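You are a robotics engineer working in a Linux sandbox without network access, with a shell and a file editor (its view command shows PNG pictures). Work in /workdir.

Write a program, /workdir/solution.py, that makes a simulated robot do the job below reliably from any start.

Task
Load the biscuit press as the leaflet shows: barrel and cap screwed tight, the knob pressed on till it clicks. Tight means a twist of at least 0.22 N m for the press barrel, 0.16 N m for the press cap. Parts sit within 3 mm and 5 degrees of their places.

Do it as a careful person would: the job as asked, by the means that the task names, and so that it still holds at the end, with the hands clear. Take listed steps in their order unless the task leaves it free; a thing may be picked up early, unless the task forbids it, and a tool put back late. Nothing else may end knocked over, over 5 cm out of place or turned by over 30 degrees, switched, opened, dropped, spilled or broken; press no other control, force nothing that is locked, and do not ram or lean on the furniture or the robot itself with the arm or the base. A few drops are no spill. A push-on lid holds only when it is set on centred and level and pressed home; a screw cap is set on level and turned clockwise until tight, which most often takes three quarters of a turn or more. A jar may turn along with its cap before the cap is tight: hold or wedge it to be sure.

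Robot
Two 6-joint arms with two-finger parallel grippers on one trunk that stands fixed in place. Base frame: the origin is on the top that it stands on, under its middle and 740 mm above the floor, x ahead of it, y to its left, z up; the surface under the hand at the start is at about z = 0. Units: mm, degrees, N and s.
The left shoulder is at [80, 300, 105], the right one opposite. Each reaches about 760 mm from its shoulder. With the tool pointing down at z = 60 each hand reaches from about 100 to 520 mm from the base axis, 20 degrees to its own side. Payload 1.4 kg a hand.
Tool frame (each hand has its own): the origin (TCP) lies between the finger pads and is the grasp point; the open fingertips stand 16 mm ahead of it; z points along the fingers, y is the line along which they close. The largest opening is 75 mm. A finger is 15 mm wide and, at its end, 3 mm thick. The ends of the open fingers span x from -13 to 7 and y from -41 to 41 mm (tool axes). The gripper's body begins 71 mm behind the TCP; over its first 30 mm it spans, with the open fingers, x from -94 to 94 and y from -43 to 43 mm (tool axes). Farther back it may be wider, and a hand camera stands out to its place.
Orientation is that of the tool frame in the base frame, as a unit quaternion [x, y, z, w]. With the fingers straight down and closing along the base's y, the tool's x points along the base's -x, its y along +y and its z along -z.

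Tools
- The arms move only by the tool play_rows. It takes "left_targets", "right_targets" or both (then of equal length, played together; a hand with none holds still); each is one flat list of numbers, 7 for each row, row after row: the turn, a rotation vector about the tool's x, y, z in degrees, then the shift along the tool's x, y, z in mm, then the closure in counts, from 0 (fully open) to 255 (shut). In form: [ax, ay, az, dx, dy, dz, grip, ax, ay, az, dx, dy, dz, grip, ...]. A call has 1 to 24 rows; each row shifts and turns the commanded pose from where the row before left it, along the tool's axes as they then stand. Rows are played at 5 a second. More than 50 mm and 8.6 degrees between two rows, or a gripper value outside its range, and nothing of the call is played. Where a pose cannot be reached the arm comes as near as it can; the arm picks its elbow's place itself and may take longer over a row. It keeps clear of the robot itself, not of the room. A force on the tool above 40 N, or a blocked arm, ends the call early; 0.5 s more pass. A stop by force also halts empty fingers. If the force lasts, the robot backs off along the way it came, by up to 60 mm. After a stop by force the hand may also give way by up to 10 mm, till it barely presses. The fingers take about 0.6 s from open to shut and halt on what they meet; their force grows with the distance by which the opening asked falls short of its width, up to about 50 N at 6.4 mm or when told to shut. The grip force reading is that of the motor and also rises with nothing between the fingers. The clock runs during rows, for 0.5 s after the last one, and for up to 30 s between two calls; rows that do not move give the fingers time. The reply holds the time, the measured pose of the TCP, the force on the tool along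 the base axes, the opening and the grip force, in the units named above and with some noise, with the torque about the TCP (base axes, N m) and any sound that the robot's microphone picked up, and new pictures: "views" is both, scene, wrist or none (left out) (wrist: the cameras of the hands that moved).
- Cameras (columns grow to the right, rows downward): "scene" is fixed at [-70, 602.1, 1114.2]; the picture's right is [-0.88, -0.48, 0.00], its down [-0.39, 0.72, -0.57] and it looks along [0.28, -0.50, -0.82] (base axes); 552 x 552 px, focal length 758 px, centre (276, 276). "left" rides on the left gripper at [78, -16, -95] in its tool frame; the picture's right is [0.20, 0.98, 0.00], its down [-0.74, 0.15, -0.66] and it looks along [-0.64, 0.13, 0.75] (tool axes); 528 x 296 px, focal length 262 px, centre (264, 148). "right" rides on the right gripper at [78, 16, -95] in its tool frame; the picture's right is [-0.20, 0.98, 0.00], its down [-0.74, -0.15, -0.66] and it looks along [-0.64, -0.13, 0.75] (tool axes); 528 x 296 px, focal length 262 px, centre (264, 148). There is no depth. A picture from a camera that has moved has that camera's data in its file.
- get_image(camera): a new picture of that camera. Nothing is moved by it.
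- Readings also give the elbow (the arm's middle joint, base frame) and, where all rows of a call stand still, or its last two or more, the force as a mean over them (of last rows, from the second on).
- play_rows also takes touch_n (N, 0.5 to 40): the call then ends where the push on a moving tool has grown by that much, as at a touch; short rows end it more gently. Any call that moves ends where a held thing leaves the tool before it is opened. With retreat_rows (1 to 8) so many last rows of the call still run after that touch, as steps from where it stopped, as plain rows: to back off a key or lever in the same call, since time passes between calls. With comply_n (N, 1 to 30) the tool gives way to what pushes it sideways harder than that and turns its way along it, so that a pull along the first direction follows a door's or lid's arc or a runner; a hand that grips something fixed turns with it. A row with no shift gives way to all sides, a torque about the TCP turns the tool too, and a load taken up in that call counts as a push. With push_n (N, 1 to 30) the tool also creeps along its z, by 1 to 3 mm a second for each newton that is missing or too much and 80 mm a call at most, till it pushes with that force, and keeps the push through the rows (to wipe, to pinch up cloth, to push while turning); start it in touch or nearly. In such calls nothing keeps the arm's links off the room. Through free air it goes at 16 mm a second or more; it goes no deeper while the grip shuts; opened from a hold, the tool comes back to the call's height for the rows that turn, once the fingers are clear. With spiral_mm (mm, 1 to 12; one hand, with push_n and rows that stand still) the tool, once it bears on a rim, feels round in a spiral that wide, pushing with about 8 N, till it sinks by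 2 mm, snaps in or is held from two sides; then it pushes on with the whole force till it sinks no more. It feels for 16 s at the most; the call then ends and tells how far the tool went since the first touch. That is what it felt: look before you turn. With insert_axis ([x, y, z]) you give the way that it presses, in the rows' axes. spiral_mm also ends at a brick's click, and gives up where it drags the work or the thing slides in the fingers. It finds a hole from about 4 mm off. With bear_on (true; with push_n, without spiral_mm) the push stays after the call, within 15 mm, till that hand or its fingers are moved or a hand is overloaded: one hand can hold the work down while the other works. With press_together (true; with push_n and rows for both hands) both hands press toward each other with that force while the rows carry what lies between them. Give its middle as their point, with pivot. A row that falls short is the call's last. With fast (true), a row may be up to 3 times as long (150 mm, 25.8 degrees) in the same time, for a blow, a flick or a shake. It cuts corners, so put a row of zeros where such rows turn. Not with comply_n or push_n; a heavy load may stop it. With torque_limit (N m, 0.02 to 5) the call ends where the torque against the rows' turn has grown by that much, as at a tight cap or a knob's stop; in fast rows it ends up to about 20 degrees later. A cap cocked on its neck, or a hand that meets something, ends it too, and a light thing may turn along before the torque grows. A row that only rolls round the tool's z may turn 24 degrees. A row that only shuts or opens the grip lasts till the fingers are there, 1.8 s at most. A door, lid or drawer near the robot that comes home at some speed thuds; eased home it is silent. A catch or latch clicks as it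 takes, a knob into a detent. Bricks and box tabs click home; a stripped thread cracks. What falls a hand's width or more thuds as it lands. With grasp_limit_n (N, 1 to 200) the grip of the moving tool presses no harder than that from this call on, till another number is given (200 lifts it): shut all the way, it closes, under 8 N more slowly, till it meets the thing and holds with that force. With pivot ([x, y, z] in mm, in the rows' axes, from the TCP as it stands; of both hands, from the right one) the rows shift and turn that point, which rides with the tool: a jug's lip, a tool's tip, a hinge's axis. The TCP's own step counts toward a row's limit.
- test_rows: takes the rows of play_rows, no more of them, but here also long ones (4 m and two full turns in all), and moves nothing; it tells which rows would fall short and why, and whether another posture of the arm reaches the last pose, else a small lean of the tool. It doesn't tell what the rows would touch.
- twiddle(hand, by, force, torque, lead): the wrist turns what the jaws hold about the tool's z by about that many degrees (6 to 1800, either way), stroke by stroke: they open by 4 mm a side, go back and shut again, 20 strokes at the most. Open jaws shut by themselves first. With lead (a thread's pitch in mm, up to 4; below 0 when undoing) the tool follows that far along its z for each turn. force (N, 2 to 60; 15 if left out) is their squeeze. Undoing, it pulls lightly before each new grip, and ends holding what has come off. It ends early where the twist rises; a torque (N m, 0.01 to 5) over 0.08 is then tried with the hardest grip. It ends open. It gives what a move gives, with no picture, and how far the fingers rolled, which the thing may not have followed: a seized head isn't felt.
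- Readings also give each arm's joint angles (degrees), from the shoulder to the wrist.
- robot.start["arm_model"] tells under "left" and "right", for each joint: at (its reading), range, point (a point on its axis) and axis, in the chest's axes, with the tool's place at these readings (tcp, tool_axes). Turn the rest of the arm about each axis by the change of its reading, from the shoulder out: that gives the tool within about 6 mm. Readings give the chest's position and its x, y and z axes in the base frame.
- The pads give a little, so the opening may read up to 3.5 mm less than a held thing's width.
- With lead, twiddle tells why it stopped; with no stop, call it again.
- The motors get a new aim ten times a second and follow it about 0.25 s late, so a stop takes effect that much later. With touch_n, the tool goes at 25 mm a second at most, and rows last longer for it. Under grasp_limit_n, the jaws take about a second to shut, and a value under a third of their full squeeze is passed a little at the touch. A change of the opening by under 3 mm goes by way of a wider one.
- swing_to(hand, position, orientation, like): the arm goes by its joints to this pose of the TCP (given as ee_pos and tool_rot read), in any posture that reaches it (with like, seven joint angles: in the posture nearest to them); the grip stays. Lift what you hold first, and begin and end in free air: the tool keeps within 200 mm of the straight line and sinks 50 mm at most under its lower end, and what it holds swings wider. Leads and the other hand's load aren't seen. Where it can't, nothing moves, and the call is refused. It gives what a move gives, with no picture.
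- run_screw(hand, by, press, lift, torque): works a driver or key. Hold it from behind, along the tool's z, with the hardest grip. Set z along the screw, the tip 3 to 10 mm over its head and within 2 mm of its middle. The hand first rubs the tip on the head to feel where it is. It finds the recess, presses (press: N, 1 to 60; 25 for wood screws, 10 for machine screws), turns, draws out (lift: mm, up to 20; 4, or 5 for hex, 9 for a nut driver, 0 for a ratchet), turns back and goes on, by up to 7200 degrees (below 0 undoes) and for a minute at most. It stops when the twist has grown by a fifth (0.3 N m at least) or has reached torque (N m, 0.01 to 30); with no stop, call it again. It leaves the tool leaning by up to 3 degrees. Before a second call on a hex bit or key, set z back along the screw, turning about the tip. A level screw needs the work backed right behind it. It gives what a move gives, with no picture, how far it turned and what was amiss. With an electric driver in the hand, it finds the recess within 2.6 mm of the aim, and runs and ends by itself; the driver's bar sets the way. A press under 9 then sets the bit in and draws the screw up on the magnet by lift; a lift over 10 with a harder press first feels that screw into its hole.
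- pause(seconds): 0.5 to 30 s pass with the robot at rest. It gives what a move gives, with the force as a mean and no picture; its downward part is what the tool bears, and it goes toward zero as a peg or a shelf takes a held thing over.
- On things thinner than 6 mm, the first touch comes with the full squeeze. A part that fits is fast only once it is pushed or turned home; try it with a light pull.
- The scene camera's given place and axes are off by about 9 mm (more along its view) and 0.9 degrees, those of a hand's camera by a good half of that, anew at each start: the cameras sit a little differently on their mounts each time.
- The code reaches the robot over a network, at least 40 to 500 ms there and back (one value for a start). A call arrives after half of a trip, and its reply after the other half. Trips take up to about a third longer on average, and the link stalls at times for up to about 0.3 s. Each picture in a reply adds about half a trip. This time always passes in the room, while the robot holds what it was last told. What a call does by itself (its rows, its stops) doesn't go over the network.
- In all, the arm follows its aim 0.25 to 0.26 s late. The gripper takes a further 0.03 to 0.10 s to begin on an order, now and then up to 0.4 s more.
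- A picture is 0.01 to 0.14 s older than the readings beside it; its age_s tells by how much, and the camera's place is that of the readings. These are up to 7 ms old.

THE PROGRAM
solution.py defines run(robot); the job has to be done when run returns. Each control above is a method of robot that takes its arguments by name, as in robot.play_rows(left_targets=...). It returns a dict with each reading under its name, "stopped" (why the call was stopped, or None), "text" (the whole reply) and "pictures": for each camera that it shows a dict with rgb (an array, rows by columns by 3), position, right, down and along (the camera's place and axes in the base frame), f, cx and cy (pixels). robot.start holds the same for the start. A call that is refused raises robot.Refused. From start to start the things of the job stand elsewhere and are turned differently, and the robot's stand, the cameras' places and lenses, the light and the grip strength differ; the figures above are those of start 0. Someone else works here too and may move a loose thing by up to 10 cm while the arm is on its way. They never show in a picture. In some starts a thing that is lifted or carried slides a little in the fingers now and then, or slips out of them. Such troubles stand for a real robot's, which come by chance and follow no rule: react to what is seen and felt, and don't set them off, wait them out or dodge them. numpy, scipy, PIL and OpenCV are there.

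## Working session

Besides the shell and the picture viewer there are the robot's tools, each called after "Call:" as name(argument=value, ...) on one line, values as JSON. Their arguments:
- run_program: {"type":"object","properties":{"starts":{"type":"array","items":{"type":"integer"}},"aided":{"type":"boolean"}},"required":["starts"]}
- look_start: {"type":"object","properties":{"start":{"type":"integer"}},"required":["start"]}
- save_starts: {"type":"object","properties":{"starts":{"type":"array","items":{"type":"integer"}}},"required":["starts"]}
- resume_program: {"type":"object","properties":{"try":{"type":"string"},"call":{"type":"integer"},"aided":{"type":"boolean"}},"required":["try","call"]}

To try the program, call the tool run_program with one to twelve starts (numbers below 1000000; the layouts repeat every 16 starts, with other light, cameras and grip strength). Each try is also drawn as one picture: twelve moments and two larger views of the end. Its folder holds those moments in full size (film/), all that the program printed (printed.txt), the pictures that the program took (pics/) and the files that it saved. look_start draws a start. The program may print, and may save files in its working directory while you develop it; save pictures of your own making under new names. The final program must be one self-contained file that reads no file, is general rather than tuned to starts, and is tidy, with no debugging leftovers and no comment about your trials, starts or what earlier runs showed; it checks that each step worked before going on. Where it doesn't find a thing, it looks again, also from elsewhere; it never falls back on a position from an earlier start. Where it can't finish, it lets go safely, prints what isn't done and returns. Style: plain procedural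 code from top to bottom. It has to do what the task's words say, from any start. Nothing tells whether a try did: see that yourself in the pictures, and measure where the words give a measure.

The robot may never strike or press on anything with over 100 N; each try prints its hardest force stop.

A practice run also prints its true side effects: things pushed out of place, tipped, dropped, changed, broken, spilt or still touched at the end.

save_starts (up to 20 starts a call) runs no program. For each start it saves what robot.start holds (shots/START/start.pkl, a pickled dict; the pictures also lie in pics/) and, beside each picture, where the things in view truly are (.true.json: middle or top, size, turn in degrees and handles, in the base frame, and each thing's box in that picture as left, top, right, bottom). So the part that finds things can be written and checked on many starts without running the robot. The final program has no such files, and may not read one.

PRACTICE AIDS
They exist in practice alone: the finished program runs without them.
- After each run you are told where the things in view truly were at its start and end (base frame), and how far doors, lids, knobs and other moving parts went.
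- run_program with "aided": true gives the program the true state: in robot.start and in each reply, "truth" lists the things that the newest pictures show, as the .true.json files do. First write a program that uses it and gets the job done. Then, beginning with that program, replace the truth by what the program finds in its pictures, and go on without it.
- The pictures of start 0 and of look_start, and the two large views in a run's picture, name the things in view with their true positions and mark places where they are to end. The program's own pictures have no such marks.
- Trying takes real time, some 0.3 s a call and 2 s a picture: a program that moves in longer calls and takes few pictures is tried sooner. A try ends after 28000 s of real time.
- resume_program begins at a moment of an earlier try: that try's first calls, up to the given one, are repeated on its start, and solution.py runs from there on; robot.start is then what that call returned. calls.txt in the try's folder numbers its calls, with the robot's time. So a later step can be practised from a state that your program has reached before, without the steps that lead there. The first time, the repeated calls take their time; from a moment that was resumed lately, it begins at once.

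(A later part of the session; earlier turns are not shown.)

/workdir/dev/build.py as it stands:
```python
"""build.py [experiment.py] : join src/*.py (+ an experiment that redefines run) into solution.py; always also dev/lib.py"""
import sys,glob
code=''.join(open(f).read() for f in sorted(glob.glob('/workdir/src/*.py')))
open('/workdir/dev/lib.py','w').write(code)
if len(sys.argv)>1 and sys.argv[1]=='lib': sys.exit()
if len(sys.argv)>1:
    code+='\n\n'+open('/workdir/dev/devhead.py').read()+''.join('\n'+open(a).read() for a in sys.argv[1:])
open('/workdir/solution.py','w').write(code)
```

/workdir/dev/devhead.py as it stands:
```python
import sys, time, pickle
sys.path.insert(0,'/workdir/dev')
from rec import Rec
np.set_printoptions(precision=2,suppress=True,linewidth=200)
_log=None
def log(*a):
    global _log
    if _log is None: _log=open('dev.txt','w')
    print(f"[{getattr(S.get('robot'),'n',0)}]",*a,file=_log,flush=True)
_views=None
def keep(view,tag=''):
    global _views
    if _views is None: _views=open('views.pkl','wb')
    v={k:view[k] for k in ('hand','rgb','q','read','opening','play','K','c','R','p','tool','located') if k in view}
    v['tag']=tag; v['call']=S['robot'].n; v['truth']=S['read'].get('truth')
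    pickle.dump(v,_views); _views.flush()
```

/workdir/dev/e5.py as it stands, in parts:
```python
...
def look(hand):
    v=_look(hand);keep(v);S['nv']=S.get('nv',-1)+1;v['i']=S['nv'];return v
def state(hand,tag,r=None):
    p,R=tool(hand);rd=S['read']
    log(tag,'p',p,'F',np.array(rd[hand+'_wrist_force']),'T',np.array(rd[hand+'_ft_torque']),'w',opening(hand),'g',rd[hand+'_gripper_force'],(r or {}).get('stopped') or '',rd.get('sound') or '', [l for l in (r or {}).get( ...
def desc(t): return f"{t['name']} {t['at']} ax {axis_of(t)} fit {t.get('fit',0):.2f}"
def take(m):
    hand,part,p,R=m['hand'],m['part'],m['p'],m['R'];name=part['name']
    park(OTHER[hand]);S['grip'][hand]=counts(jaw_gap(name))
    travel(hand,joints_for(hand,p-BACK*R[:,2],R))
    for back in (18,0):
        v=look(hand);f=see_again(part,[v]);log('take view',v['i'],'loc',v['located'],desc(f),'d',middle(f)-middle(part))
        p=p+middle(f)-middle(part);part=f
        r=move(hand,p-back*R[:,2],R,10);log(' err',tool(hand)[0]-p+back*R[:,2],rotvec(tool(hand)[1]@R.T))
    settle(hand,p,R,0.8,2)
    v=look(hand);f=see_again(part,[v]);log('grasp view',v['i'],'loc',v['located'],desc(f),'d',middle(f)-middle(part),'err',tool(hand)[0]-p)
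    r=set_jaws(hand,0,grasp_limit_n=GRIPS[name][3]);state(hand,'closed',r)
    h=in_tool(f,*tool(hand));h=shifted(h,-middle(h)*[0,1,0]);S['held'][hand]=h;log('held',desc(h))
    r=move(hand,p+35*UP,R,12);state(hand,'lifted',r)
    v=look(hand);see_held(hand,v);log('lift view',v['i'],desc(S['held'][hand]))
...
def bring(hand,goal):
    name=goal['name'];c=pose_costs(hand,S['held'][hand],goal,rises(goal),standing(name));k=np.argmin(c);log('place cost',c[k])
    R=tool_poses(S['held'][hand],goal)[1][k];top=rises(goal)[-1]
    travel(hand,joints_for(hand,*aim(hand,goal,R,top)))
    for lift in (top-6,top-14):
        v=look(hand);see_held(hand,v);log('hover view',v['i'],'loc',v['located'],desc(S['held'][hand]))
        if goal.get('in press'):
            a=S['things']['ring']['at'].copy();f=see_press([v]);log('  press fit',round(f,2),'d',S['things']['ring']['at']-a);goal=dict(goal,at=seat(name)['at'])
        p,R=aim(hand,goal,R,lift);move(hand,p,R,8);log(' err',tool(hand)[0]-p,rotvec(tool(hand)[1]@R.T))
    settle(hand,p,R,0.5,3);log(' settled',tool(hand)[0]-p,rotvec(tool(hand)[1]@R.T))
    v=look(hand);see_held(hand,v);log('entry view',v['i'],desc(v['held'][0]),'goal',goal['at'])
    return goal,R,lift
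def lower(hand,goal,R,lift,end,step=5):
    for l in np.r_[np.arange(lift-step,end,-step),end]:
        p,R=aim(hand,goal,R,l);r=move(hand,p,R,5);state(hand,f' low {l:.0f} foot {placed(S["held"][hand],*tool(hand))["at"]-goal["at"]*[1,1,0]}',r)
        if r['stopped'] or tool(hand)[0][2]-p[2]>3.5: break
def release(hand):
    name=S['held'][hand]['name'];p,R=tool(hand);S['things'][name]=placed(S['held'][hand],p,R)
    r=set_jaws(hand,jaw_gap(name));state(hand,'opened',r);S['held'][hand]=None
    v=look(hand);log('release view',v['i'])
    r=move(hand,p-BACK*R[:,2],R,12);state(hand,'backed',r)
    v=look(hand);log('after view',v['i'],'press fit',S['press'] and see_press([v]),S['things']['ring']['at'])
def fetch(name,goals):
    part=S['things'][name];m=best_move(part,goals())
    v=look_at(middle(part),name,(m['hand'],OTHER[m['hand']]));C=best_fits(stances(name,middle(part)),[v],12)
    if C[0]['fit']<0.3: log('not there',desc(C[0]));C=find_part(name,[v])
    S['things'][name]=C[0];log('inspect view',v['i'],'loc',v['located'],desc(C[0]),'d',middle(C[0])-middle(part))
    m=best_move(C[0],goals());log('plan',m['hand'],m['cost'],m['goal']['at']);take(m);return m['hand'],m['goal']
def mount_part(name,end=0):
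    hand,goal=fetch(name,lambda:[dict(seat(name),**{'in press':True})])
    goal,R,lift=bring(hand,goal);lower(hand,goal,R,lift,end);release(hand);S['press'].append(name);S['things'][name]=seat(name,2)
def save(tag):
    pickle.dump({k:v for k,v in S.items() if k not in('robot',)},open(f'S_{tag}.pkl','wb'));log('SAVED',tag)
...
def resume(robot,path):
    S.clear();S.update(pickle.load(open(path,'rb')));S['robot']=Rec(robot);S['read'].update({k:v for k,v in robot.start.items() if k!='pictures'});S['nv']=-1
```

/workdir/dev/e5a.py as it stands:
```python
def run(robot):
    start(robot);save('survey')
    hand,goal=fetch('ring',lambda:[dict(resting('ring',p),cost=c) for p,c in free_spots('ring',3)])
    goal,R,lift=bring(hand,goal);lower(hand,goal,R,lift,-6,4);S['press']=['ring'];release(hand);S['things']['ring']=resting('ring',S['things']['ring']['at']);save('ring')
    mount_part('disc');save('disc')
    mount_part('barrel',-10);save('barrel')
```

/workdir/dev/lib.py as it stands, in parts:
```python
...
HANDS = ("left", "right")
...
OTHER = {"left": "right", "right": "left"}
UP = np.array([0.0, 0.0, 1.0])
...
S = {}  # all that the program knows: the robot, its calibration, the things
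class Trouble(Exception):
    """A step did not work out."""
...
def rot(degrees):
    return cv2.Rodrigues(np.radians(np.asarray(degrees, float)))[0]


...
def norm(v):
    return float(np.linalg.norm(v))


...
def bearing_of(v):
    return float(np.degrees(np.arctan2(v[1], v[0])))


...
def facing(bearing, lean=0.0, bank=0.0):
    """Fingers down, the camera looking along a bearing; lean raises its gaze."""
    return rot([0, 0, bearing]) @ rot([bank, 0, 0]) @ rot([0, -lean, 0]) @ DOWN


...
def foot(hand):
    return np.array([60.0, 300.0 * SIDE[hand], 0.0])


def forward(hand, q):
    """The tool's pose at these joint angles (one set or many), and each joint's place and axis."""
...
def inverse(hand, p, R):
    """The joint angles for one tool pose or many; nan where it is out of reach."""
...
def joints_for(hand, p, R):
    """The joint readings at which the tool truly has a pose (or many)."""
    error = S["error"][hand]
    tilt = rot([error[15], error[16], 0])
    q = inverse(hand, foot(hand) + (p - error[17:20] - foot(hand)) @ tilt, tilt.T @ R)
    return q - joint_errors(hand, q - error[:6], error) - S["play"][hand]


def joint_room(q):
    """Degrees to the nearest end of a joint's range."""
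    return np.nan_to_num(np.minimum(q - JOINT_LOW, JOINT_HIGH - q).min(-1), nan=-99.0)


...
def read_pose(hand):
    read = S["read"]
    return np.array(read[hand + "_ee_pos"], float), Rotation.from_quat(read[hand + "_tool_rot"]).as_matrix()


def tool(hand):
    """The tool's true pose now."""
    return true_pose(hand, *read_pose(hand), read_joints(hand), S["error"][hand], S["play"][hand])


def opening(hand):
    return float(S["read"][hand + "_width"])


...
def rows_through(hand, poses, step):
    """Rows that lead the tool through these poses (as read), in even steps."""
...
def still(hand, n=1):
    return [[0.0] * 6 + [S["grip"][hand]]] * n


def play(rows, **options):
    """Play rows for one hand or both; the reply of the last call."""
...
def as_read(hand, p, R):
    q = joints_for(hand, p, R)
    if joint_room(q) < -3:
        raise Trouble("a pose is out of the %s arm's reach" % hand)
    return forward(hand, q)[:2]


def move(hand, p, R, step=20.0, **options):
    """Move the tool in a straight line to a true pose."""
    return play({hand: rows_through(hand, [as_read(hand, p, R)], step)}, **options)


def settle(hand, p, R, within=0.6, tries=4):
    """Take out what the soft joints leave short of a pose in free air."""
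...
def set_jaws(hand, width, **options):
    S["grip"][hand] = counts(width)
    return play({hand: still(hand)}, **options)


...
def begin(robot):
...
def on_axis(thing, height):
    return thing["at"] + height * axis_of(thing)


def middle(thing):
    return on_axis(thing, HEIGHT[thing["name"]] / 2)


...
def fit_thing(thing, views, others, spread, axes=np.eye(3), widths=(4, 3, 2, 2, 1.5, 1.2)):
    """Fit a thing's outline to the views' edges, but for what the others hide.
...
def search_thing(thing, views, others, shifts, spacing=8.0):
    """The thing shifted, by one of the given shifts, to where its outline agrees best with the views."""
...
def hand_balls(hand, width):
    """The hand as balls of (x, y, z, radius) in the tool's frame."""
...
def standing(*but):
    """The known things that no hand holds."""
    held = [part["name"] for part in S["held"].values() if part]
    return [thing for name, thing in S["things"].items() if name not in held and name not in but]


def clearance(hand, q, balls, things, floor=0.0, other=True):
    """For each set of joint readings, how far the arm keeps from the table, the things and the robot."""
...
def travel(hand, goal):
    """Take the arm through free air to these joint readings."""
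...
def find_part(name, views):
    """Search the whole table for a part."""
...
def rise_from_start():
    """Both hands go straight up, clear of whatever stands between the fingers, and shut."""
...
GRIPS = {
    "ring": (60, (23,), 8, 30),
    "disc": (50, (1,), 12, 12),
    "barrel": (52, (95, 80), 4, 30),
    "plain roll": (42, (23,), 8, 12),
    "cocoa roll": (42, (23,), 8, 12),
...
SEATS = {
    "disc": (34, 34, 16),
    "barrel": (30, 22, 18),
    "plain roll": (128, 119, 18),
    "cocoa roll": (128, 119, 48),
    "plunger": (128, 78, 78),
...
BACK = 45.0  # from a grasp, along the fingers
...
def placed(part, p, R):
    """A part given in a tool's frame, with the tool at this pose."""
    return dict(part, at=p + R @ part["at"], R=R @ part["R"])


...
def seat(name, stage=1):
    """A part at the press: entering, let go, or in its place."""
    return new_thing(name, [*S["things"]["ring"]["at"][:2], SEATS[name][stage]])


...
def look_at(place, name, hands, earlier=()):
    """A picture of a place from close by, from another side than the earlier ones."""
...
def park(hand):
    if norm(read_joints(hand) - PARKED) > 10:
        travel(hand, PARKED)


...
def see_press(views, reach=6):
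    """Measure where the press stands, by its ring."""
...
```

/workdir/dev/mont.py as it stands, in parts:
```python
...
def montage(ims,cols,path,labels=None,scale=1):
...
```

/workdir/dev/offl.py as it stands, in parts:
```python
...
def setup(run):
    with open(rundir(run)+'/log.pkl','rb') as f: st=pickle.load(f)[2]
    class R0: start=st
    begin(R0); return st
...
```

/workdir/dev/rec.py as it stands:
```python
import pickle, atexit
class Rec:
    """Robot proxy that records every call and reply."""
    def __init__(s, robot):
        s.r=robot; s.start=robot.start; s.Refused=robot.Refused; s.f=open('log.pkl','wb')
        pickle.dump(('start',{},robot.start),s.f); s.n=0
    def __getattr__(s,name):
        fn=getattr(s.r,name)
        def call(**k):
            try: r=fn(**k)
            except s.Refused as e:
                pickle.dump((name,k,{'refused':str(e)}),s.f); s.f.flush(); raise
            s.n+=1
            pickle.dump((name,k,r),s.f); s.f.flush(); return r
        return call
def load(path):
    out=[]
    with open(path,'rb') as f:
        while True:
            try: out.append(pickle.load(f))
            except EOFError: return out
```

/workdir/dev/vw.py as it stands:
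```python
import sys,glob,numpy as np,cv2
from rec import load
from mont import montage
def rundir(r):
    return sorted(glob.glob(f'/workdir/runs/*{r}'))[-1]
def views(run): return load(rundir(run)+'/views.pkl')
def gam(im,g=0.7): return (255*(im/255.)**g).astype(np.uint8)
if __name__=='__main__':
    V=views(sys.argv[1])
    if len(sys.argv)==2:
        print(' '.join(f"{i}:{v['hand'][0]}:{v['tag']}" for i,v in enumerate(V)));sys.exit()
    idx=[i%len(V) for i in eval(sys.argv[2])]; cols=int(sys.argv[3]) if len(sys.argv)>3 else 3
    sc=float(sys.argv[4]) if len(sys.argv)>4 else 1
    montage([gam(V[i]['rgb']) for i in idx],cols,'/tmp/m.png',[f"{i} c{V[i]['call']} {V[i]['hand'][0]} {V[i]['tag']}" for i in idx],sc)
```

```bash
cd /workdir/dev; python3 - <<'E'
s=open('e5.py').read()
s=s.replace('''(r or {}).get('stopped') or '',rd.get('sound') or '', [l for l in (r or {}).get('text','').split('\\n') if not l.startswith(('left_','right_','chest','time_s')) and l.strip()][:3] if r else '')''',
'''(r or {}).get('stopped') or '',' / '.join([l for l in (r or {}).get('text','').split('\\n') if not l.startswith(('left_','right_','chest','time_s','left joints','right joints')) and l.strip()][:4]) if r else '')''')
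s=s.replace('''        p=p+middle(f)-middle(part);part=f
''','''        if f['fit']<0.15: raise Trouble('moved')
        p=p+middle(f)-middle(part);part=f
''')
s=s.replace('''    r=set_jaws(hand,0,grasp''','''    if f['fit']<0.15: move(hand,p-BACK*R[:,2],R);raise Trouble('moved')
    r=set_jaws(hand,0,grasp''')
s=s.replace('''def fetch(name,goals):
''','''def fetch(name,goals):
    try: return fetch1(name,goals)
    except Trouble as e: log('TROUBLE',e);return fetch1(name,goals)
def fetch1(name,goals):
''')
s=s.replace("if C[0]['fit']<0.3: log('not there',desc(C[0]));C=find_part(name,[v])","if C[0]['fit']<0.25: log('not there',desc(C[0]));v2=look_at(middle(part),name,(m['hand'],OTHER[m['hand']]),[v]);C=find_part(name,[v,v2])")
s=s.replace("for lift in (top-6,top-14):","for lift in (top-6,top-16):").replace("settle(hand,p,R,0.5,3)","aim_at(hand,p,R)")
s+='''
def aim_at(hand,p,R):
    for k in range(8):
        e=p-tool(hand)[0]
        if norm(e*[1,1,0.3])<0.55: break
        move(hand,p,R)
    log(' settle tries',k)
def yaws(hand):
    look(hand) ; r=S['robot'].get_image(camera='scene')
    T={t['name']:t for t in r.get('truth') or []}
    log('  truth',[(n[6:],T[n]['centre'],T[n]['yaw'],T[n]['tilt']) for n in T if n in('press foot ring','press barrel','press cap')])
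def stroke_plan(name):
    _,heights,depth,_=GRIPS[name];p=on_axis(S['things'][name],heights[0]+depth);best=(0,)
    for hand in HANDS:
        B=bearing_of(p-foot(hand))+np.arange(120,-121,-4);q=joints_for(hand,p,np.array([facing(b) for b in B]));ok=joint_room(q)>4
        if ok.any(): ok[ok]=clearance(hand,q[ok],hand_balls(hand,75),standing(name),other=False)>3
        for run in np.split(np.arange(len(B)),np.flatnonzero(~ok)):
            run=run[ok[run]]
            if len(run)>best[0]: best=(len(run),hand,p,B[run[0]],B[run[-1]])
    return best[1:]
def arc(hand,p,b0,b1,step=7.5,**o):
    B=np.linspace(b0,b1,int(abs(b1-b0)/step)+2)[1:]
    return play({hand:still(hand,o.pop('wait',0))+rows_through(hand,[as_read(hand,p,facing(b)) for b in B],40)},**o)
def bearing_now(hand): return bearing_of(-tool(hand)[1][:,0])
def onto(name):
    hand,p,b0,b1=stroke_plan(name);log('stroke',hand,p,b0,b1);park(OTHER[hand]);S['grip'][hand]=0.;mid=(b0+b1)/2
    travel(hand,joints_for(hand,p+42*UP,facing(mid,8)));v=look(hand);log('view',v['i'],'press',see_press([v]),S['things']['ring']['at'])
    p[:2]=S['things']['ring']['at'][:2];r=move(hand,p,facing(mid),10);state(hand,'around',r);return hand,p,b0,b1
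def stroke(hand,p,b0,b1,force=50,**o):
    b=bearing_now(hand);b+=360*round((b0-b)/360);arc(hand,p,b,b0);aim_at(hand,p,facing(b0));r=set_jaws(hand,0,grasp_limit_n=force);state(hand,'shut',r)
    r=arc(hand,p,b0,b1,**o);state(hand,f'turned {(b0-bearing_now(hand)+20)%360-20:.0f}',r);yaws(hand);r=set_jaws(hand,75);state(hand,'open',r)
'''
open('e5.py','w').write(s)
s=open('e5a.py').read()
s+='''    hand,p,b0,b1=onto('barrel');yaws(hand);save('onto')
    for k in range(3): stroke(hand,p,b0,max(b1,b0-150),push_n=12,torque_limit=0.35,wait=3)
    save('screwed')
'''
open('e5a.py','w').write(s)
E
python3 build.py e5.py e5a.py
```

```text
(no output)
```

Call:
run_program(starts=[33], aided=true)

```text
start 33: the program ran to its end; ended at 246 s after 159 calls; force stops 0; side effects: press foot is still touched; press disc is still touched; picture: runs/013_start33/film.png
truly, at the start (base frame, mm): press foot ring middle [221.0, -108.0, 15.0], turned 98.0 degrees; star disc middle [231.0, 102.0, 31.0], turned -91.0 degrees; plain dough roll middle [224.0, 4.0, 15.0], turned -71.0 degrees; cocoa dough roll middle [288.0, 207.0, 15.0], turned -81.0 degrees; press plunger middle [366.0, -337.0, 53.0], turned -108.0 degrees; press barrel middle [316.0, -129.0, 55.0], turned -5.0 degrees; press cap middle [373.0, -27.0, 12.0], turned 8.0 degrees; plunger knob middle [396.0, -130.0, 13.0], turned 65.0 degrees; press parts board middle [305.0, -240.0, 9.0], turned -90.0 degrees; apple juice pipette middle [330.0, 430.0, 37.0], turned -90.0 degrees; grape juice pipette middle [286.0, 429.0, 37.0], turned -90.0 degrees; pipette rack middle [265.0, 430.0, 15.0], turned -90.0 degrees; grape juice pipette middle [242.0, 431.0, 37.0], turned -90.0 degrees; dough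 board middle [299.0, 101.0, 15.0], turned -91.0 degrees; apple juice pipette middle [198.0, 429.0, 37.0], turned -90.0 degrees; biscuit press leaflet middle [563.0, -44.0, 133.0], turned -90.0 degrees
truly, at the end (base frame, mm): press foot ring middle [168.0, -68.0, 26.0], turned -126.0 degrees; star disc middle [169.0, -69.0, 28.0], turned 83.0 degrees; plain dough roll middle [224.0, 4.0, 15.0], turned -71.0 degrees; cocoa dough roll middle [288.0, 207.0, 15.0], turned -81.0 degrees; press plunger middle [366.0, -337.0, 53.0], turned -108.0 degrees; press barrel middle [143.0, -170.0, 26.0], turned -71.0 degrees; press cap middle [373.0, -27.0, 12.0], turned 8.0 degrees; plunger knob middle [396.0, -130.0, 13.0], turned 65.0 degrees; dough board middle [299.0, 101.0, 15.0], turned -91.0 degrees; press parts board middle [305.0, -240.0, 9.0], turned -90.0 degrees; grape juice pipette middle [242.0, 431.0, 37.0], turned -90.0 degrees; grape juice pipette middle [286.0, 429.0, 37.0], turned -90.0 degrees; apple juice pipette middle [198.0, 429.0, 37.0], turned -90.0 degrees; apple juice pipette middle [330.0, 430.0, 37.0], turned -90.0 degrees; pipette rack middle [265.0, 430.0, 15.0], turned -90.0 degrees; four cup tin middle [265.0, 575.0, 14.0], turned -90.0 degrees
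```

```bash
cd /workdir; cut -c1-260 runs/013_start33/dev.txt | sed -n '9,200p' | grep -v ' err \['
```

```text
[30] SAVED survey
[32] inspect view 16 loc 120 ring [ 221.01 -108.21    0.72] ax [-0. -0.  1.] fit 0.62 d [-0.22 -0.35  0.44]
[32] plan right 4.219724379515154 [156. -76.   0.]
[34] take view 17 loc 128 ring [ 221.09 -108.29    1.05] ax [-0.   -0.01  1.  ] fit 0.64 d [ 0.05 -0.19  0.33]
[36] take view 18 loc 129 ring [ 221.1  -108.17    0.75] ax [-0.   -0.01  1.  ] fit 0.63 d [ 0.01  0.08 -0.3 ]
[41] closed p [ 220.79 -109.4    30.78] F [-0.6  0.2  0.7] T [-0.03 -0.06  0.01] w 59.7 g 29.1  
[41] held ring [-1.5  -0.04 30.44] ax [ 0.01  0.   -1.  ] fit 0.60
[42] lifted p [ 221.07 -108.12   63.35] F [-0.3 -0.1 -1.8] T [ 0.05 -0.01  0.01] w 59.7 g 29.8  
[43] lift view 20 ring [-1.76 -0.02 30.55] ax [ 0.01 -0.   -1.  ] fit 0.55
[43] place cost 0.7163625669467869
[45] hover view 21 loc 105 ring [-1.83 -0.   30.42] ax [ 0.01 -0.   -1.  ] fit 0.56
[47] hover view 22 loc 102 ring [-1.71  0.02 30.25] ax [ 0.01 -0.   -1.  ] fit 0.57
[52]  settle tries 4
[52]  settled [-0.33  0.3  -0.03] [-0.13  0.02 -0.15]
[53] entry view 23 ring [155.62 -75.48  13.8 ] ax [0. 0. 1.] fit 0.61 goal [156. -76.   0.]
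[54]  low 10 foot [-1.16 -1.13 10.55] p [154.19 -78.12  40.83] F [ 0.8  1.3 -1.5] T [-0.03  0.01 -0.01] w 59.7 g 29.0  
[55]  low 6 foot [-0.28  0.45  7.47] p [154.99 -76.87  37.74] F [ 0.3 -1.3 -0.9] T [-0.03  0.04 -0.04] w 59.7 g 29.3  
[56]  low 2 foot [ 1.77 -0.75  2.68] p [157.1  -78.02  32.95] F [ 0.1  0.9 -0.5] T [-0.02  0.   -0.01] w 59.7 g 29.2  
[57]  low -2 foot [ 0.17 -1.06 -0.14] p [155.52 -78.26  30.13] F [-0.7 -2.9  1.8] T [ 0.14 -0.07  0.05] w 59.7 g 29.1  
[58]  low -6 foot [ 0.1  -0.85 -0.66] p [155.39 -77.95  29.61] F [ 0.6 -2.2  6.4] T [ 0.18  0.1  -0.01] w 59.7 g 28.9  
[59] opened p [156.2  -78.33  29.85] F [ 1.5 -1.7  5.4] T [ 0.07  0.12 -0.01] w 74.6 g 0.0  
[60] release view 24
[61] backed p [155.46 -76.4   63.16] F [ 1.1  0.  -0.7] T [0.04 0.   0.01] w 74.9 g 0.1  
[62] after view 25 press fit 0.6306037331599168 [152.33 -74.62  -0.66]
[62] SAVED ring
[65] inspect view 26 loc 120 disc [226.62 102.85  30.15] ax [-0. -0.  1.] fit 0.52 d [-0.17  0.41  0.62]
[65] plan left 0.8629116560376361 [152.33 -74.62  34.  ]
[67] take view 27 loc 113 disc [226.51 102.9   30.23] ax [-0.01 -0.    1.  ] fit 0.50 d [-0.12  0.05  0.07]
[69] take view 28 loc 118 disc [226.61 102.85  30.2 ] ax [-0.01  0.    1.  ] fit 0.50 d [ 0.1  -0.04 -0.03]
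[74] closed p [225.82 105.23  41.56] F [-0.5 -0.1 -0.4] T [-0.02  0.    0.  ] w 49.2 g 7.2  
[74] held disc [-0.04  0.   11.45] ax [-0.17 -0.   -0.99] fit 0.50
[75] lifted p [225.49 104.95  74.99] F [-0.4  0.4 -0.6] T [-0.02 -0.01 -0.02] w 49.2 g 7.7  
[76] lift view 30 disc [-0.45  0.12 11.33] ax [-0.18 -0.   -0.98] fit 0.39
[76] place cost 0.8300207111966688
[78] hover view 31 loc 99 disc [-0.55  0.11 11.45] ax [-0.15 -0.01 -0.99] fit 0.42
[78]   press fit 0.54 d [-0.14  0.23  0.  ]
[80] hover view 32 loc 114 disc [-0.81  0.12 11.81] ax [-0.14 -0.01 -0.99] fit 0.44
[80]   press fit 0.53 d [ 0.08 -0.08  0.  ]
[89]  settle tries 7
[89]  settled [-0.12 -1.04  0.55] [-0.24 -0.25  0.07]
[90] entry view 33 disc [152.76 -74.79  38.46] ax [-0. -0.  1.] fit 0.45 goal [152.28 -74.47  34.  ]
[91]  low 0 foot [-0.3   0.33 35.88] p [151.31 -72.01  47.2 ] F [ 0.6 -1.   1.5] T [ 0.06 -0.03  0.02] w 49.2 g 7.1  
[92] opened p [150.83 -72.34  47.72] F [ 0.1 -0.7  0. ] T [ 0.03  0.03 -0.02] w 72.3 g 0.0  
[93] release view 34
[94] backed p [150.3  -66.03  82.12] F [-1.   1.7 -0.9] T [ 0.    0.01 -0.01] w 72.3 g 0.0  
[95] after view 35 press fit 0.6104719808094058 [152.33 -74.41   0.  ]
[95] SAVED disc
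[98] inspect view 36 loc 117 barrel [ 315.78 -126.84    0.3 ] ax [-0.  0.  1.] fit 0.34 d [-0.67 -0.05  0.55]
[98] plan right 0.6715903798328346 [152.33 -74.41  22.  ]
[100] take view 37 loc 109 barrel [ 316.05 -126.8     0.32] ax [-0.  0.  1.] fit 0.34 d [0.06 0.01 0.02]
[102] take view 38 loc 123 barrel [ 315.89 -126.83    0.32] ax [-0.  0.  1.] fit 0.28 d [0.07 0.01 0.01]
[107] closed p [ 315.18 -129.09   83.65] F [0.1 0.3 1.1] T [-0.04  0.01 -0.03] w 51.2 g 28.6  
[107] held barrel [26.39  0.02 79.04] ax [-0.34 -0.   -0.94] fit 0.26
[108] lifted p [ 314.83 -128.    112.7 ] F [-1.1  0.  -1.5] T [ 0.03  0.   -0.01] w 51.2 g 28.4  
[109] lift view 40 barrel [26.25  0.31 78.85] ax [-0.35 -0.   -0.94] fit 0.30
[109] place cost 0.38549713668642205
[111] hover view 41 loc 114 barrel [26.39  0.35 78.7 ] ax [-0.35 -0.   -0.94] fit 0.34
[111]   press fit 0.25 d [ 0.59 -0.3   0.  ]
[113] hover view 42 loc 126 barrel [26.31  0.34 78.69] ax [-0.35 -0.   -0.94] fit 0.36
[113]   press fit 0.43 d [3.29 4.58 0.  ]
[115]  settle tries 1
[115]  settled [ 0.18  0.12 -0.74] [-0.08  0.27 -0.03]
[116] entry view 43 barrel [155.06 -70.08  33.16] ax [0.01 0.   1.  ] fit 0.35 goal [156.2  -70.13  22.  ]
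[117]  low 7 foot [-0.13  0.72 30.24] p [154.49 -72.43 113.13] F [-0.4  0.7  0.8] T [-0.01  0.02  0.  ] w 51.2 g 28.4  
[118]  low 2 foot [ 0.83  0.2  30.16] p [155.41 -72.84 113.05] F [-0.7  0.5  6.2] T [-0.1  -0.03 -0.08] w 51.2 g 29.1  
[119] opened p [155.55 -71.13 111.76] F [ 0.2 -0.1  1.2] T [-0.02  0.03 -0.01] w 73.9 g 0.1  
[120] release view 44
[121] backed p [147.38 -87.11 147.79] F [-0.4 -0.1 -1. ] T [0.01 0.01 0.  ] w 73.9 g 0.0  
[122] after view 45 press fit 0.2101349053662466 [152.85 -74.94   0.  ]
[122] SAVED barrel
[122] stroke right [152.85 -74.94 117.  ] 187.58087692779537 -52.41912307220461
[124] view 46 press 0.25142753532913287 [153.21 -74.77   0.  ]
[125] around p [153.65 -77.82 118.63] F [ 0.1  0.1 -0.8] T [-0.01 -0.02  0.  ] w 73.9 g 0.0  
[127]   truth [('foot ring', [153.0, -73.0, 15.0], 88.0, 0), ('barrel', [122.0, -116.0, 47.0], -66.0, 116), ('cap', [373.0, -27.0, 12.0], 8.0, 0)]
[127] SAVED onto
[133]  settle tries 5
[134] shut p [153.49 -74.67 116.97] F [ 0.7 -0.6  0.3] T [0.02 0.   0.01] w 0.0 g 45.0  
[135] turned 149 p [154.4  -72.95  51.35] F [ 2.2  1.4 10.2] T [-0.23  0.12  0.08] w 0.0 g 45.6  
[137]   truth [('foot ring', [153.0, -73.0, 15.0], 88.0, 0), ('barrel', [112.0, -126.0, 48.0], -54.0, 103), ('cap', [373.0, -27.0, 12.0], 8.0, 0)]
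[138] open p [151.38 -76.94  40.47] F [ 0.1 -0.4  1.1] T [ 0.1  -0.03 -0.01] w 45.5 g 0.0  
[146]  settle tries 7
[147] shut p [154.9  -74.44 118.31] F [-0.6 -0.4 -0.7] T [0. 0. 0.] w 0.0 g 23.0  
[148] turned 150 p [150.14 -71.7   37.82] F [-0.7  0.7  0.4] T [0.   0.03 0.04] w 0.0 g 22.9  
[150]   truth [('foot ring', [157.0, -84.0, 24.0], 164.0, 165), ('barrel', [143.0, -170.0, 26.0], -71.0, 90), ('cap', [373.0, -27.0, 12.0], 8.0, 0)]
[151] open p [149.91 -77.01  44.52] F [0.9 0.7 6.3] T [-0.12 -0.06  0.01] w 12.9 g 0.1  
[154]  settle tries 2
[155] shut p [153.45 -74.71 118.08] F [-0.4 -1.3 -0.7] T [ 0.02 -0.01  0.  ] w 0.0 g 22.5  
[156] turned 149 p [150.75 -65.57  45.74] F [0.  1.  4.6] T [-0.01 -0.09  0.02] w 0.0 g 22.4  
[158]   truth [('foot ring', [167.0, -67.0, 23.0], -110.0, 165), ('barrel', [143.0, -170.0, 26.0], -71.0, 90), ('cap', [373.0, -27.0, 12.0], 8.0, 0)]
[159] open p [157.45 -64.21  55.08] F [ 1.5  0.6 13. ] T [-0.16 -0.46  0.01] w 21.4 g 0.0  
[159] SAVED screwed
```

```bash
cd /workdir/dev; cat > ov.py <<'E'
"""ov.py RUN idx crop scale : crops round the centre"""
from offl import *
import sys
V=views(sys.argv[1]);idx=eval(sys.argv[2]);x0,y0,x1,y1=eval(sys.argv[3]) if len(sys.argv)>3 else (114,0,414,230);sc=float(sys.argv[4]) if len(sys.argv)>4 else 1.6
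montage([cv2.resize(gam(V[i]['rgb'],0.8)[y0:y1,x0:x1],None,fx=sc,fy=sc,interpolation=cv2.INTER_CUBIC) for i in idx],int(sys.argv[5]) if len(sys.argv)>5 else 3,'/tmp/m.png',[str(i) for i in idx],1)
E
python3 ov.py 013_start33 "[32,34,35,41,42,43]"
```

```text
(no output)
```

View /tmp/m.png

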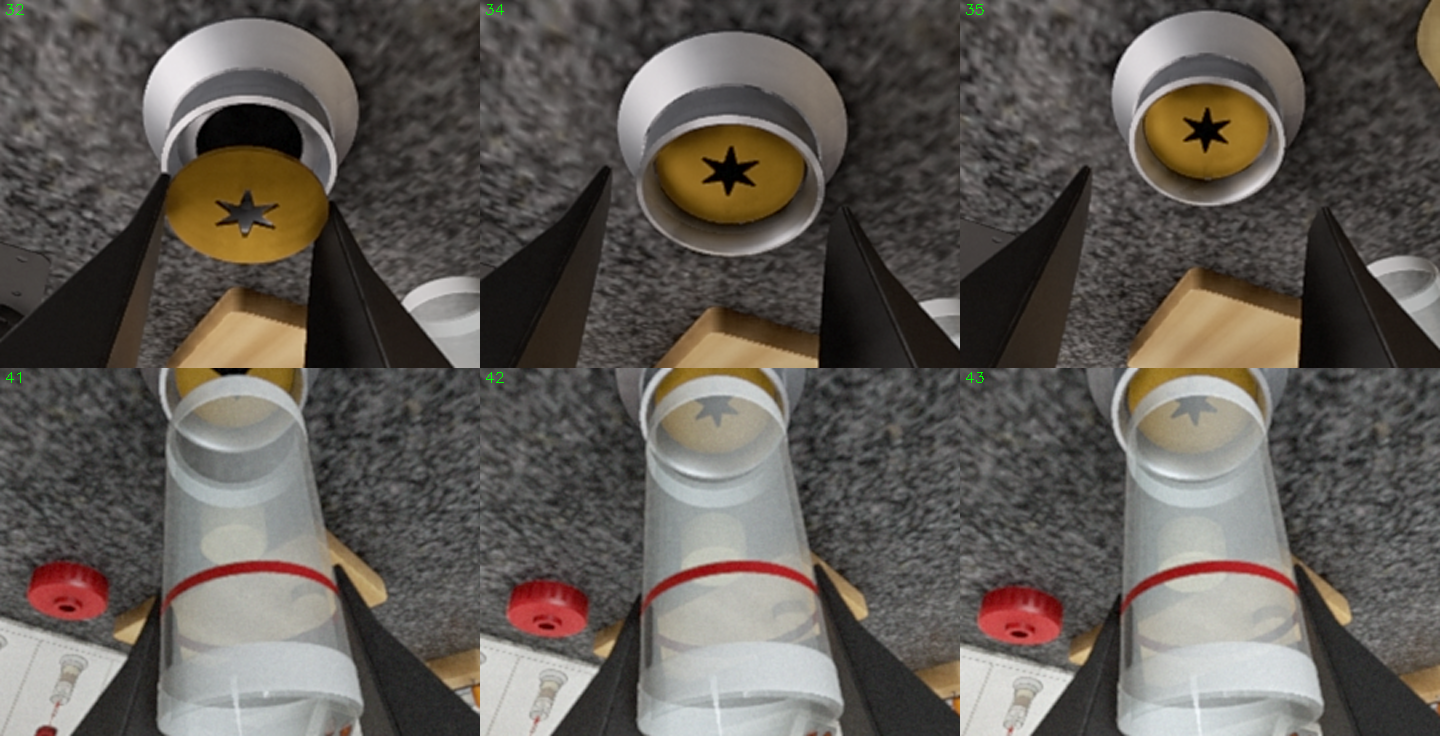

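```bash
cd /workdir/dev; sed -n '94,97p' ../runs/013_start33/calls.txt | cut -c1-150; python3 - <<'E'
s=open('e5.py').read()
s=s.replace("a=S['things']['ring']['at'].copy();f=see_press([v]);log('  press fit',round(f,2),'d',S['things']['ring']['at']-a);goal=dict(goal,at=seat(name)['at'])",
"""o=[]
            for n in S['press']:
                t=S['things'][n];f0=search_thing(t,[v],[],np.zeros((1,3)),4.0)['fit'];f=fit_thing(t,[v],[],[1,1,.1,.1,.1,.1],widths=(2,1.5,1.2));o.append(f"{n} {f0:.2f}>{f['fit']:.2f} {(f['at']-t['at'])[:2]}")
            log('  press',*o)""")
s=s.replace("if r['stopped'] or tool(hand)[0][2]-p[2]>3.5: break","if r['stopped'] or tool(hand)[0][2]-p[2]>3.5: break\n    return placed(S['held'][hand],*tool(hand))['at'][2]")
s=s.replace("lower(hand,goal,R,lift,end);release(hand);S['press'].append(name)","z=lower(hand,goal,R,lift,end)\n    if z>SEATS[name][1]+4: raise Trouble('blocked')\n    release(hand);S['press'].append(name)")
s=s.replace("state(hand,'shut',r)\n","state(hand,'shut',r)\n    if opening(hand)<40: raise Trouble('empty')\n")
open('e5.py','w').write(s)
E
cat > e5a.py <<'E'
def run(robot):
    resume(robot,'/workdir/runs/013_start33/S_disc.pkl')
    mount_part('barrel',-10);save('barrel')
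    hand,p,b0,b1=onto('barrel');yaws(hand);save('onto')
    for k in range(3): stroke(hand,p,b0,max(b1,b0-150),push_n=12,torque_limit=0.35,wait=3)
    save('screwed')
E
python3 build.py e5.py e5a.py
```

```text
94 145.2 s play_rows
95 145.2 s get_image
96 151.1 s play_rows
97 154.1 s play_rows
```

Call:
resume_program(try="013_start33", call=95, aided=true)

```text
start 33: the program ran to its end; ended at 224 s after 57 calls; force stops 0; side effects: press barrel is still touched; picture: runs/014_start33/film.png
truly, at the start (base frame, mm): press foot ring middle [221.0, -108.0, 15.0], turned 98.0 degrees; star disc middle [231.0, 102.0, 31.0], turned -91.0 degrees; plain dough roll middle [224.0, 4.0, 15.0], turned -71.0 degrees; cocoa dough roll middle [288.0, 207.0, 15.0], turned -81.0 degrees; press plunger middle [366.0, -337.0, 53.0], turned -108.0 degrees; press barrel middle [316.0, -129.0, 55.0], turned -5.0 degrees; press cap middle [373.0, -27.0, 12.0], turned 8.0 degrees; plunger knob middle [396.0, -130.0, 13.0], turned 65.0 degrees; press parts board middle [305.0, -240.0, 9.0], turned -90.0 degrees; apple juice pipette middle [330.0, 430.0, 37.0], turned -90.0 degrees; grape juice pipette middle [286.0, 429.0, 37.0], turned -90.0 degrees; pipette rack middle [265.0, 430.0, 15.0], turned -90.0 degrees; grape juice pipette middle [242.0, 431.0, 37.0], turned -90.0 degrees; dough board middle [299.0, 101.0, 15.0], turned -91.0 degrees; apple juice pipette middle [198.0, 429.0, 37.0], turned -90.0 degrees; biscuit press leaflet middle [563.0, -44.0, 133.0], turned -90.0 degrees
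truly, at the end (base frame, mm): press foot ring middle [148.0, -63.0, 15.0], turned 118.0 degrees; star disc middle [147.0, -63.0, 17.0], turned -95.0 degrees; plain dough roll middle [224.0, 4.0, 15.0], turned -71.0 degrees; cocoa dough roll middle [288.0, 207.0, 15.0], turned -81.0 degrees; press plunger middle [366.0, -337.0, 53.0], turned -108.0 degrees; press barrel middle [148.0, -63.0, 76.0], turned 13.0 degrees; press cap middle [373.0, -27.0, 12.0], turned 8.0 degrees; plunger knob middle [396.0, -130.0, 13.0], turned 65.0 degrees; grape juice pipette middle [242.0, 431.0, 37.0], turned -90.0 degrees; grape juice pipette middle [286.0, 429.0, 37.0], turned -90.0 degrees; apple juice pipette middle [198.0, 429.0, 37.0], turned -90.0 degrees; press parts board middle [305.0, -240.0, 9.0], turned -90.0 degrees; apple juice pipette middle [330.0, 430.0, 37.0], turned -90.0 degrees; dough board middle [299.0, 101.0, 15.0], turned -91.0 degrees; pipette rack middle [265.0, 430.0, 15.0], turned -90.0 degrees; four cup tin middle [265.0, 575.0, 14.0], turned -90.0 degrees
```

```bash
cd /workdir; cut -c1-330 runs/014*/dev.txt | sed -n '9,200p' | grep -v ' err \['
```

```text
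[12] held barrel [26.51  0.08 78.6 ] ax [-0.34 -0.   -0.94] fit 0.27
[13] lifted p [ 314.03 -128.35  114.19] F [-0.4  0.7 -1.1] T [ 0.02  0.   -0.02] w 51.2 g 28.2  
[14] lift view 4 barrel [26.23  0.54 78.8 ] ax [-0.34 -0.01 -0.94] fit 0.29
[14] place cost 0.41137028073768905
[16] hover view 5 loc 110 barrel [26.27  0.6  78.77] ax [-0.34 -0.01 -0.94] fit 0.35
[16]   press ring 0.26>0.27 [ 0.35 -0.31] disc 0.09>0.09 [-0.34  0.3 ]
[18] hover view 6 loc 126 barrel [26.21  0.65 78.78] ax [-0.34 -0.01 -0.94] fit 0.37
[18]   press ring 0.36>0.37 [ 0.02 -0.39] disc 0.16>0.17 [0.09 0.34]
[21]  settle tries 2
[21]  settled [-0.18 -0.06 -1.48] [0.09 0.13 0.03]
[22] entry view 7 barrel [151.16 -74.54  32.63] ax [ 0. -0.  1.] fit 0.34 goal [152.33 -74.41  22.  ]
[23]  low 7 foot [-0.53  0.24 31.17] p [150.72 -75.97 114.14] F [-0.5  0.9  0.3] T [-0.03 -0.02  0.  ] w 51.2 g 27.8  
[24]  low 2 foot [-0.34  0.23 24.2 ] p [150.57 -76.04 107.16] F [-0.8  0.3  3.6] T [-0.07  0.14  0.06] w 51.2 g 28.4  
[25]  low -3 foot [-0.06  0.59 24.04] p [150.67 -76.04 106.99] F [ 0.  -0.9  6.8] T [-0.07  0.22  0.06] w 51.2 g 28.2  
[26] opened p [150.84 -75.06 105.7 ] F [0.2 0.1 1.1] T [ 0.01  0.03 -0.02] w 73.9 g 0.0  
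[27] release view 8
[28] backed p [143.14 -91.36 142.34] F [ 0.1  0.3 -1.1] T [ 0.01 -0.01  0.07] w 73.9 g 0.2  
[29] after view 9 press fit 0.39398447128400677 [152.72 -75.41   0.  ]
[29] SAVED barrel
[29] stroke right [152.72 -75.41 117.  ] 187.5678028550308 -52.432197144969194
[31] view 10 press 0.27645998706296004 [152.9  -75.21   0.  ]
[32] around p [152.91 -75.2  120.11] F [-0.8 -0.6 -0.5] T [ 0.03 -0.05 -0.02] w 73.9 g 0.1  
[34]   truth [('foot ring', [153.0, -74.0, 15.0], 88.0, 0), ('barrel', [153.0, -74.0, 79.0], 28.0, 0), ('cap', [373.0, -27.0, 12.0], 8.0, 0)]
[34] SAVED onto
[36]  settle tries 1
[37] shut p [152.99 -75.22 117.61] F [-0.1 -0.1  0.4] T [-0.04 -0.04  0.01] w 51.2 g 45.5  
[38] turned 149 p [154.9  -80.53 116.12] F [ 1.5 -1.2 12.3] T [-0.13  0.19  0.06] w 51.2 g 46.1  
[40]   truth [('foot ring', [160.0, -79.0, 16.0], 75.0, 1), ('barrel', [159.0, -79.0, 79.0], -121.0, 1), ('cap', [373.0, -27.0, 12.0], 8.0, 0)]
[41] open p [154.71 -81.33 101.82] F [-0.2 -0.6  0.6] T [-0.01  0.01  0.02] w 74.9 g 0.0  
[44]  settle tries 2
[45] shut p [152.83 -77.53 116.52] F [-0.3 -1.2 -0.4] T [ 0.07 -0.07 -0.01] w 50.5 g 46.1  
[46] turned 149 p [163.24 -78.12 117.65] F [ 3.7  0.1 11.8] T [-0.17  0.11  0.05] w 50.5 g 45.5  
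[48]   truth [('foot ring', [166.0, -80.0, 18.0], 63.0, 4), ('barrel', [161.0, -81.0, 79.0], 90.0, 4), ('cap', [373.0, -27.0, 12.0], 8.0, 0)]
[49] open p [155.21 -76.89 104.16] F [-0.2 -0.3 -0.5] T [0.01 0.01 0.02] w 74.9 g 0.0  
[52]  settle tries 2
[53] shut p [152.03 -74.4  118.91] F [-0.3  0.9  0. ] T [ 0.07  0.04 -0.01] w 52.1 g 46.4  
[54] turned 149 p [133.81 -77.91 112.21] F [-3.   0.7 10.7] T [ 0.22 -0.31  0.13] w 50.2 g 43.3  
[56]   truth [('foot ring', [144.0, -61.0, 18.0], 122.0, 4), ('barrel', [148.0, -62.0, 78.0], 17.0, 4), ('cap', [373.0, -27.0, 12.0], 8.0, 0)]
[57] open p [140.44 -83.42  96.12] F [-1.   0.8  1. ] T [0.01 0.08 0.05] w 74.9 g 0.1  
[57] SAVED screwed
```

```bash
cd /workdir/dev; cat > e6.py <<'E'
def run(robot):
    begin(Rec(robot));rise_from_start();hand='right'
    for b,lean in ((60,0),(130,0),(-10,15)):
        R=facing(b,lean);travel(hand,joints_for(hand,np.array([170,-150,50.]),R));move(hand,np.array([170,-150,20.]),R)
        for d in [(0,0,-6),(0,0,-5),(0,0,-5),(0,0,-5),(0,0,-5),(5,0,0),(-10,0,0),(5,0,0),(0,5,0),(0,-10,0),(0,5,0),(0,0,10),(0,0,30)]:
            p0,R0=read_pose(hand);r=play({hand:[[0,0,0,*(R0.T@d),255.]]+still(hand,3)})
            log(d,read_pose(hand)[0],r[hand+'_mean force'],r[hand+'_ft_torque'],r['stopped'])
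E
python3 build.py e6.py
```

```text
(no output)
```

Call:
run_program(starts=[49])

```text
start 49: the program ran to its end; ended at 90 s after 48 calls; force stops 0; side effects: none; picture: runs/015_start49/film.png
truly, at the start (base frame, mm): press foot ring middle [221.0, -108.0, 15.0], turned 98.0 degrees; star disc middle [231.0, 102.0, 31.0], turned -91.0 degrees; plain dough roll middle [224.0, 4.0, 15.0], turned -71.0 degrees; cocoa dough roll middle [288.0, 207.0, 15.0], turned -81.0 degrees; press plunger middle [366.0, -337.0, 53.0], turned -108.0 degrees; press barrel middle [316.0, -129.0, 55.0], turned -5.0 degrees; press cap middle [373.0, -27.0, 12.0], turned 8.0 degrees; plunger knob middle [396.0, -130.0, 13.0], turned 65.0 degrees; press parts board middle [305.0, -240.0, 9.0], turned -90.0 degrees; apple juice pipette middle [330.0, 430.0, 37.0], turned -90.0 degrees; pipette rack middle [265.0, 430.0, 15.0], turned -90.0 degrees; grape juice pipette middle [242.0, 431.0, 37.0], turned -90.0 degrees; dough board middle [299.0, 101.0, 15.0], turned -91.0 degrees; biscuit press leaflet middle [563.0, -44.0, 133.0], turned -90.0 degrees; four cup tin middle [265.0, 575.0, 14.0], turned -90.0 degrees; cake feeding leaflet middle [514.0, 625.0, 133.0], turned -90.0 degrees
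truly, at the end (base frame, mm): press foot ring middle [221.0, -108.0, 15.0], turned 98.0 degrees; star disc middle [231.0, 102.0, 31.0], turned -91.0 degrees; plain dough roll middle [224.0, 4.0, 15.0], turned -71.0 degrees; cocoa dough roll middle [288.0, 207.0, 15.0], turned -81.0 degrees; press plunger middle [366.0, -337.0, 53.0], turned -108.0 degrees; press barrel middle [316.0, -129.0, 55.0], turned -5.0 degrees; press cap middle [373.0, -27.0, 12.0], turned 8.0 degrees; plunger knob middle [396.0, -130.0, 13.0], turned 65.0 degrees; press parts board middle [305.0, -240.0, 9.0], turned -90.0 degrees; apple juice pipette middle [330.0, 430.0, 37.0], turned -90.0 degrees; pipette rack middle [265.0, 430.0, 15.0], turned -90.0 degrees; dough board middle [299.0, 101.0, 15.0], turned -91.0 degrees; four cup tin middle [265.0, 575.0, 14.0], turned -90.0 degrees; cake feeding leaflet middle [514.0, 625.0, 133.0], turned -90.0 degrees; biscuit press leaflet middle [563.0, -44.0, 133.0], turned -90.0 degrees
```

```bash
cd /workdir/dev; head -14 ../runs/015*/dev.txt; cat > t13.py <<'E'
from offl import *
import sys
L=load(rundir(sys.argv[1])+'/log.pkl');st=setup(sys.argv[1]);hand='right'
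S['read']=dict(st);p,R=read_pose(hand);D=[];Tq=[]
for i,(n,k,r) in enumerate(L[1:],1):
    if n!='play_rows' or hand+'_targets' not in k: continue
    for t in np.array(k[hand+'_targets']).reshape(-1,7): p=p+R@t[3:6];R=R@rot(t[:3])
    S['read']=r;qm=inverse(hand,*read_pose(hand));pp,_,J=forward(hand,qm)
    F=np.array(r.get(hand+'_mean force',r[hand+'_wrist_force']));T=np.array(r[hand+'_ft_torque'])
    D.append(inverse(hand,p,R)-qm);Tq.append([-(ax@(T+np.cross((pp-at)/1000,F))) for at,ax in J])
D=np.array(D);Tq=np.array(Tq)
for j in range(6):
    a,b=np.polyfit(Tq[:,j],D[:,j],1);print(j+1,f'deg/Nm {a:.2f} kp {57.3/a:.0f} off {b:.2f} res {np.std(D[:,j]-a*Tq[:,j]-b):.2f} range {np.ptp(Tq[:,j]):.2f}')
E
python3 t13.py 015_start49
```

```text
[5] (0, 0, -6) [ 170.5 -148.7   16.9] [0.67, -0.71, 3.56] [0.0, 0.03, -0.03] None
[6] (0, 0, -5) [ 170.5 -148.6   16.8] [0.56, 0.0, 7.01] [-0.04, 0.03, -0.02] None
[7] (0, 0, -5) [ 170.5 -148.5   16.6] [0.86, 0.0, 12.68] [-0.03, 0.05, -0.01] None
[8] (0, 0, -5) [ 170.4 -148.4   16.4] [0.54, 0.33, 17.92] [-0.13, 0.06, 0.04] None
[9] (0, 0, -5) [ 170.1 -148.2   16.2] [0.06, 0.47, 23.21] [-0.09, 0.07, 0.01] None
[10] (5, 0, 0) [ 171.3 -148.7   16. ] [-1.92, 0.24, 22.89] [-0.12, 0.05, 0.01] None
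[11] (-10, 0, 0) [ 169.3 -148.3   16.3] [1.07, 0.4, 23.21] [-0.1, 0.08, 0.02] None
[12] (5, 0, 0) [ 170.4 -148.8   16.1] [-1.75, 0.74, 23.47] [-0.11, 0.05, 0.04] None
[13] (0, 5, 0) [ 169.7 -147.9   15.9] [-0.39, -0.72, 23.2] [-0.11, 0.05, 0.02] None
[14] (0, -10, 0) [ 170.8 -149.2   16.2] [-0.72, 2.15, 23.33] [-0.13, 0.06, -0.01] None
[15] (0, 5, 0) [ 170.1 -148.5   16.1] [-0.55, -0.62, 23.83] [-0.08, 0.05, 0.02] None
[16] (0, 0, 10) [ 170.3 -148.8   16.5] [-0.12, 0.07, 13.59] [-0.03, 0.01, -0.01] None
[17] (0, 0, 30) [ 169.6 -150.5   31.4] [0.24, 0.29, -0.66] [0.01, 0.0, 0.02] None
[20] (0, 0, -6) [ 169.9 -151.2   16.5] [-0.08, 0.01, 0.53] [-0.05, -0.01, -0.04] None
1 deg/Nm 0.73 kp 78 off 0.08 res 0.22 range 1.24
2 deg/Nm 0.76 kp 75 off -0.18 res 0.24 range 4.02
3 deg/Nm 0.74 kp 77 off 0.22 res 0.20 range 4.80
4 deg/Nm 4.07 kp 14 off -0.94 res 0.82 range 1.90
5 deg/Nm 0.92 kp 62 off -0.15 res 0.38 range 0.71
6 deg/Nm 4.50 kp 13 off -0.04 res 0.30 range 0.50
```

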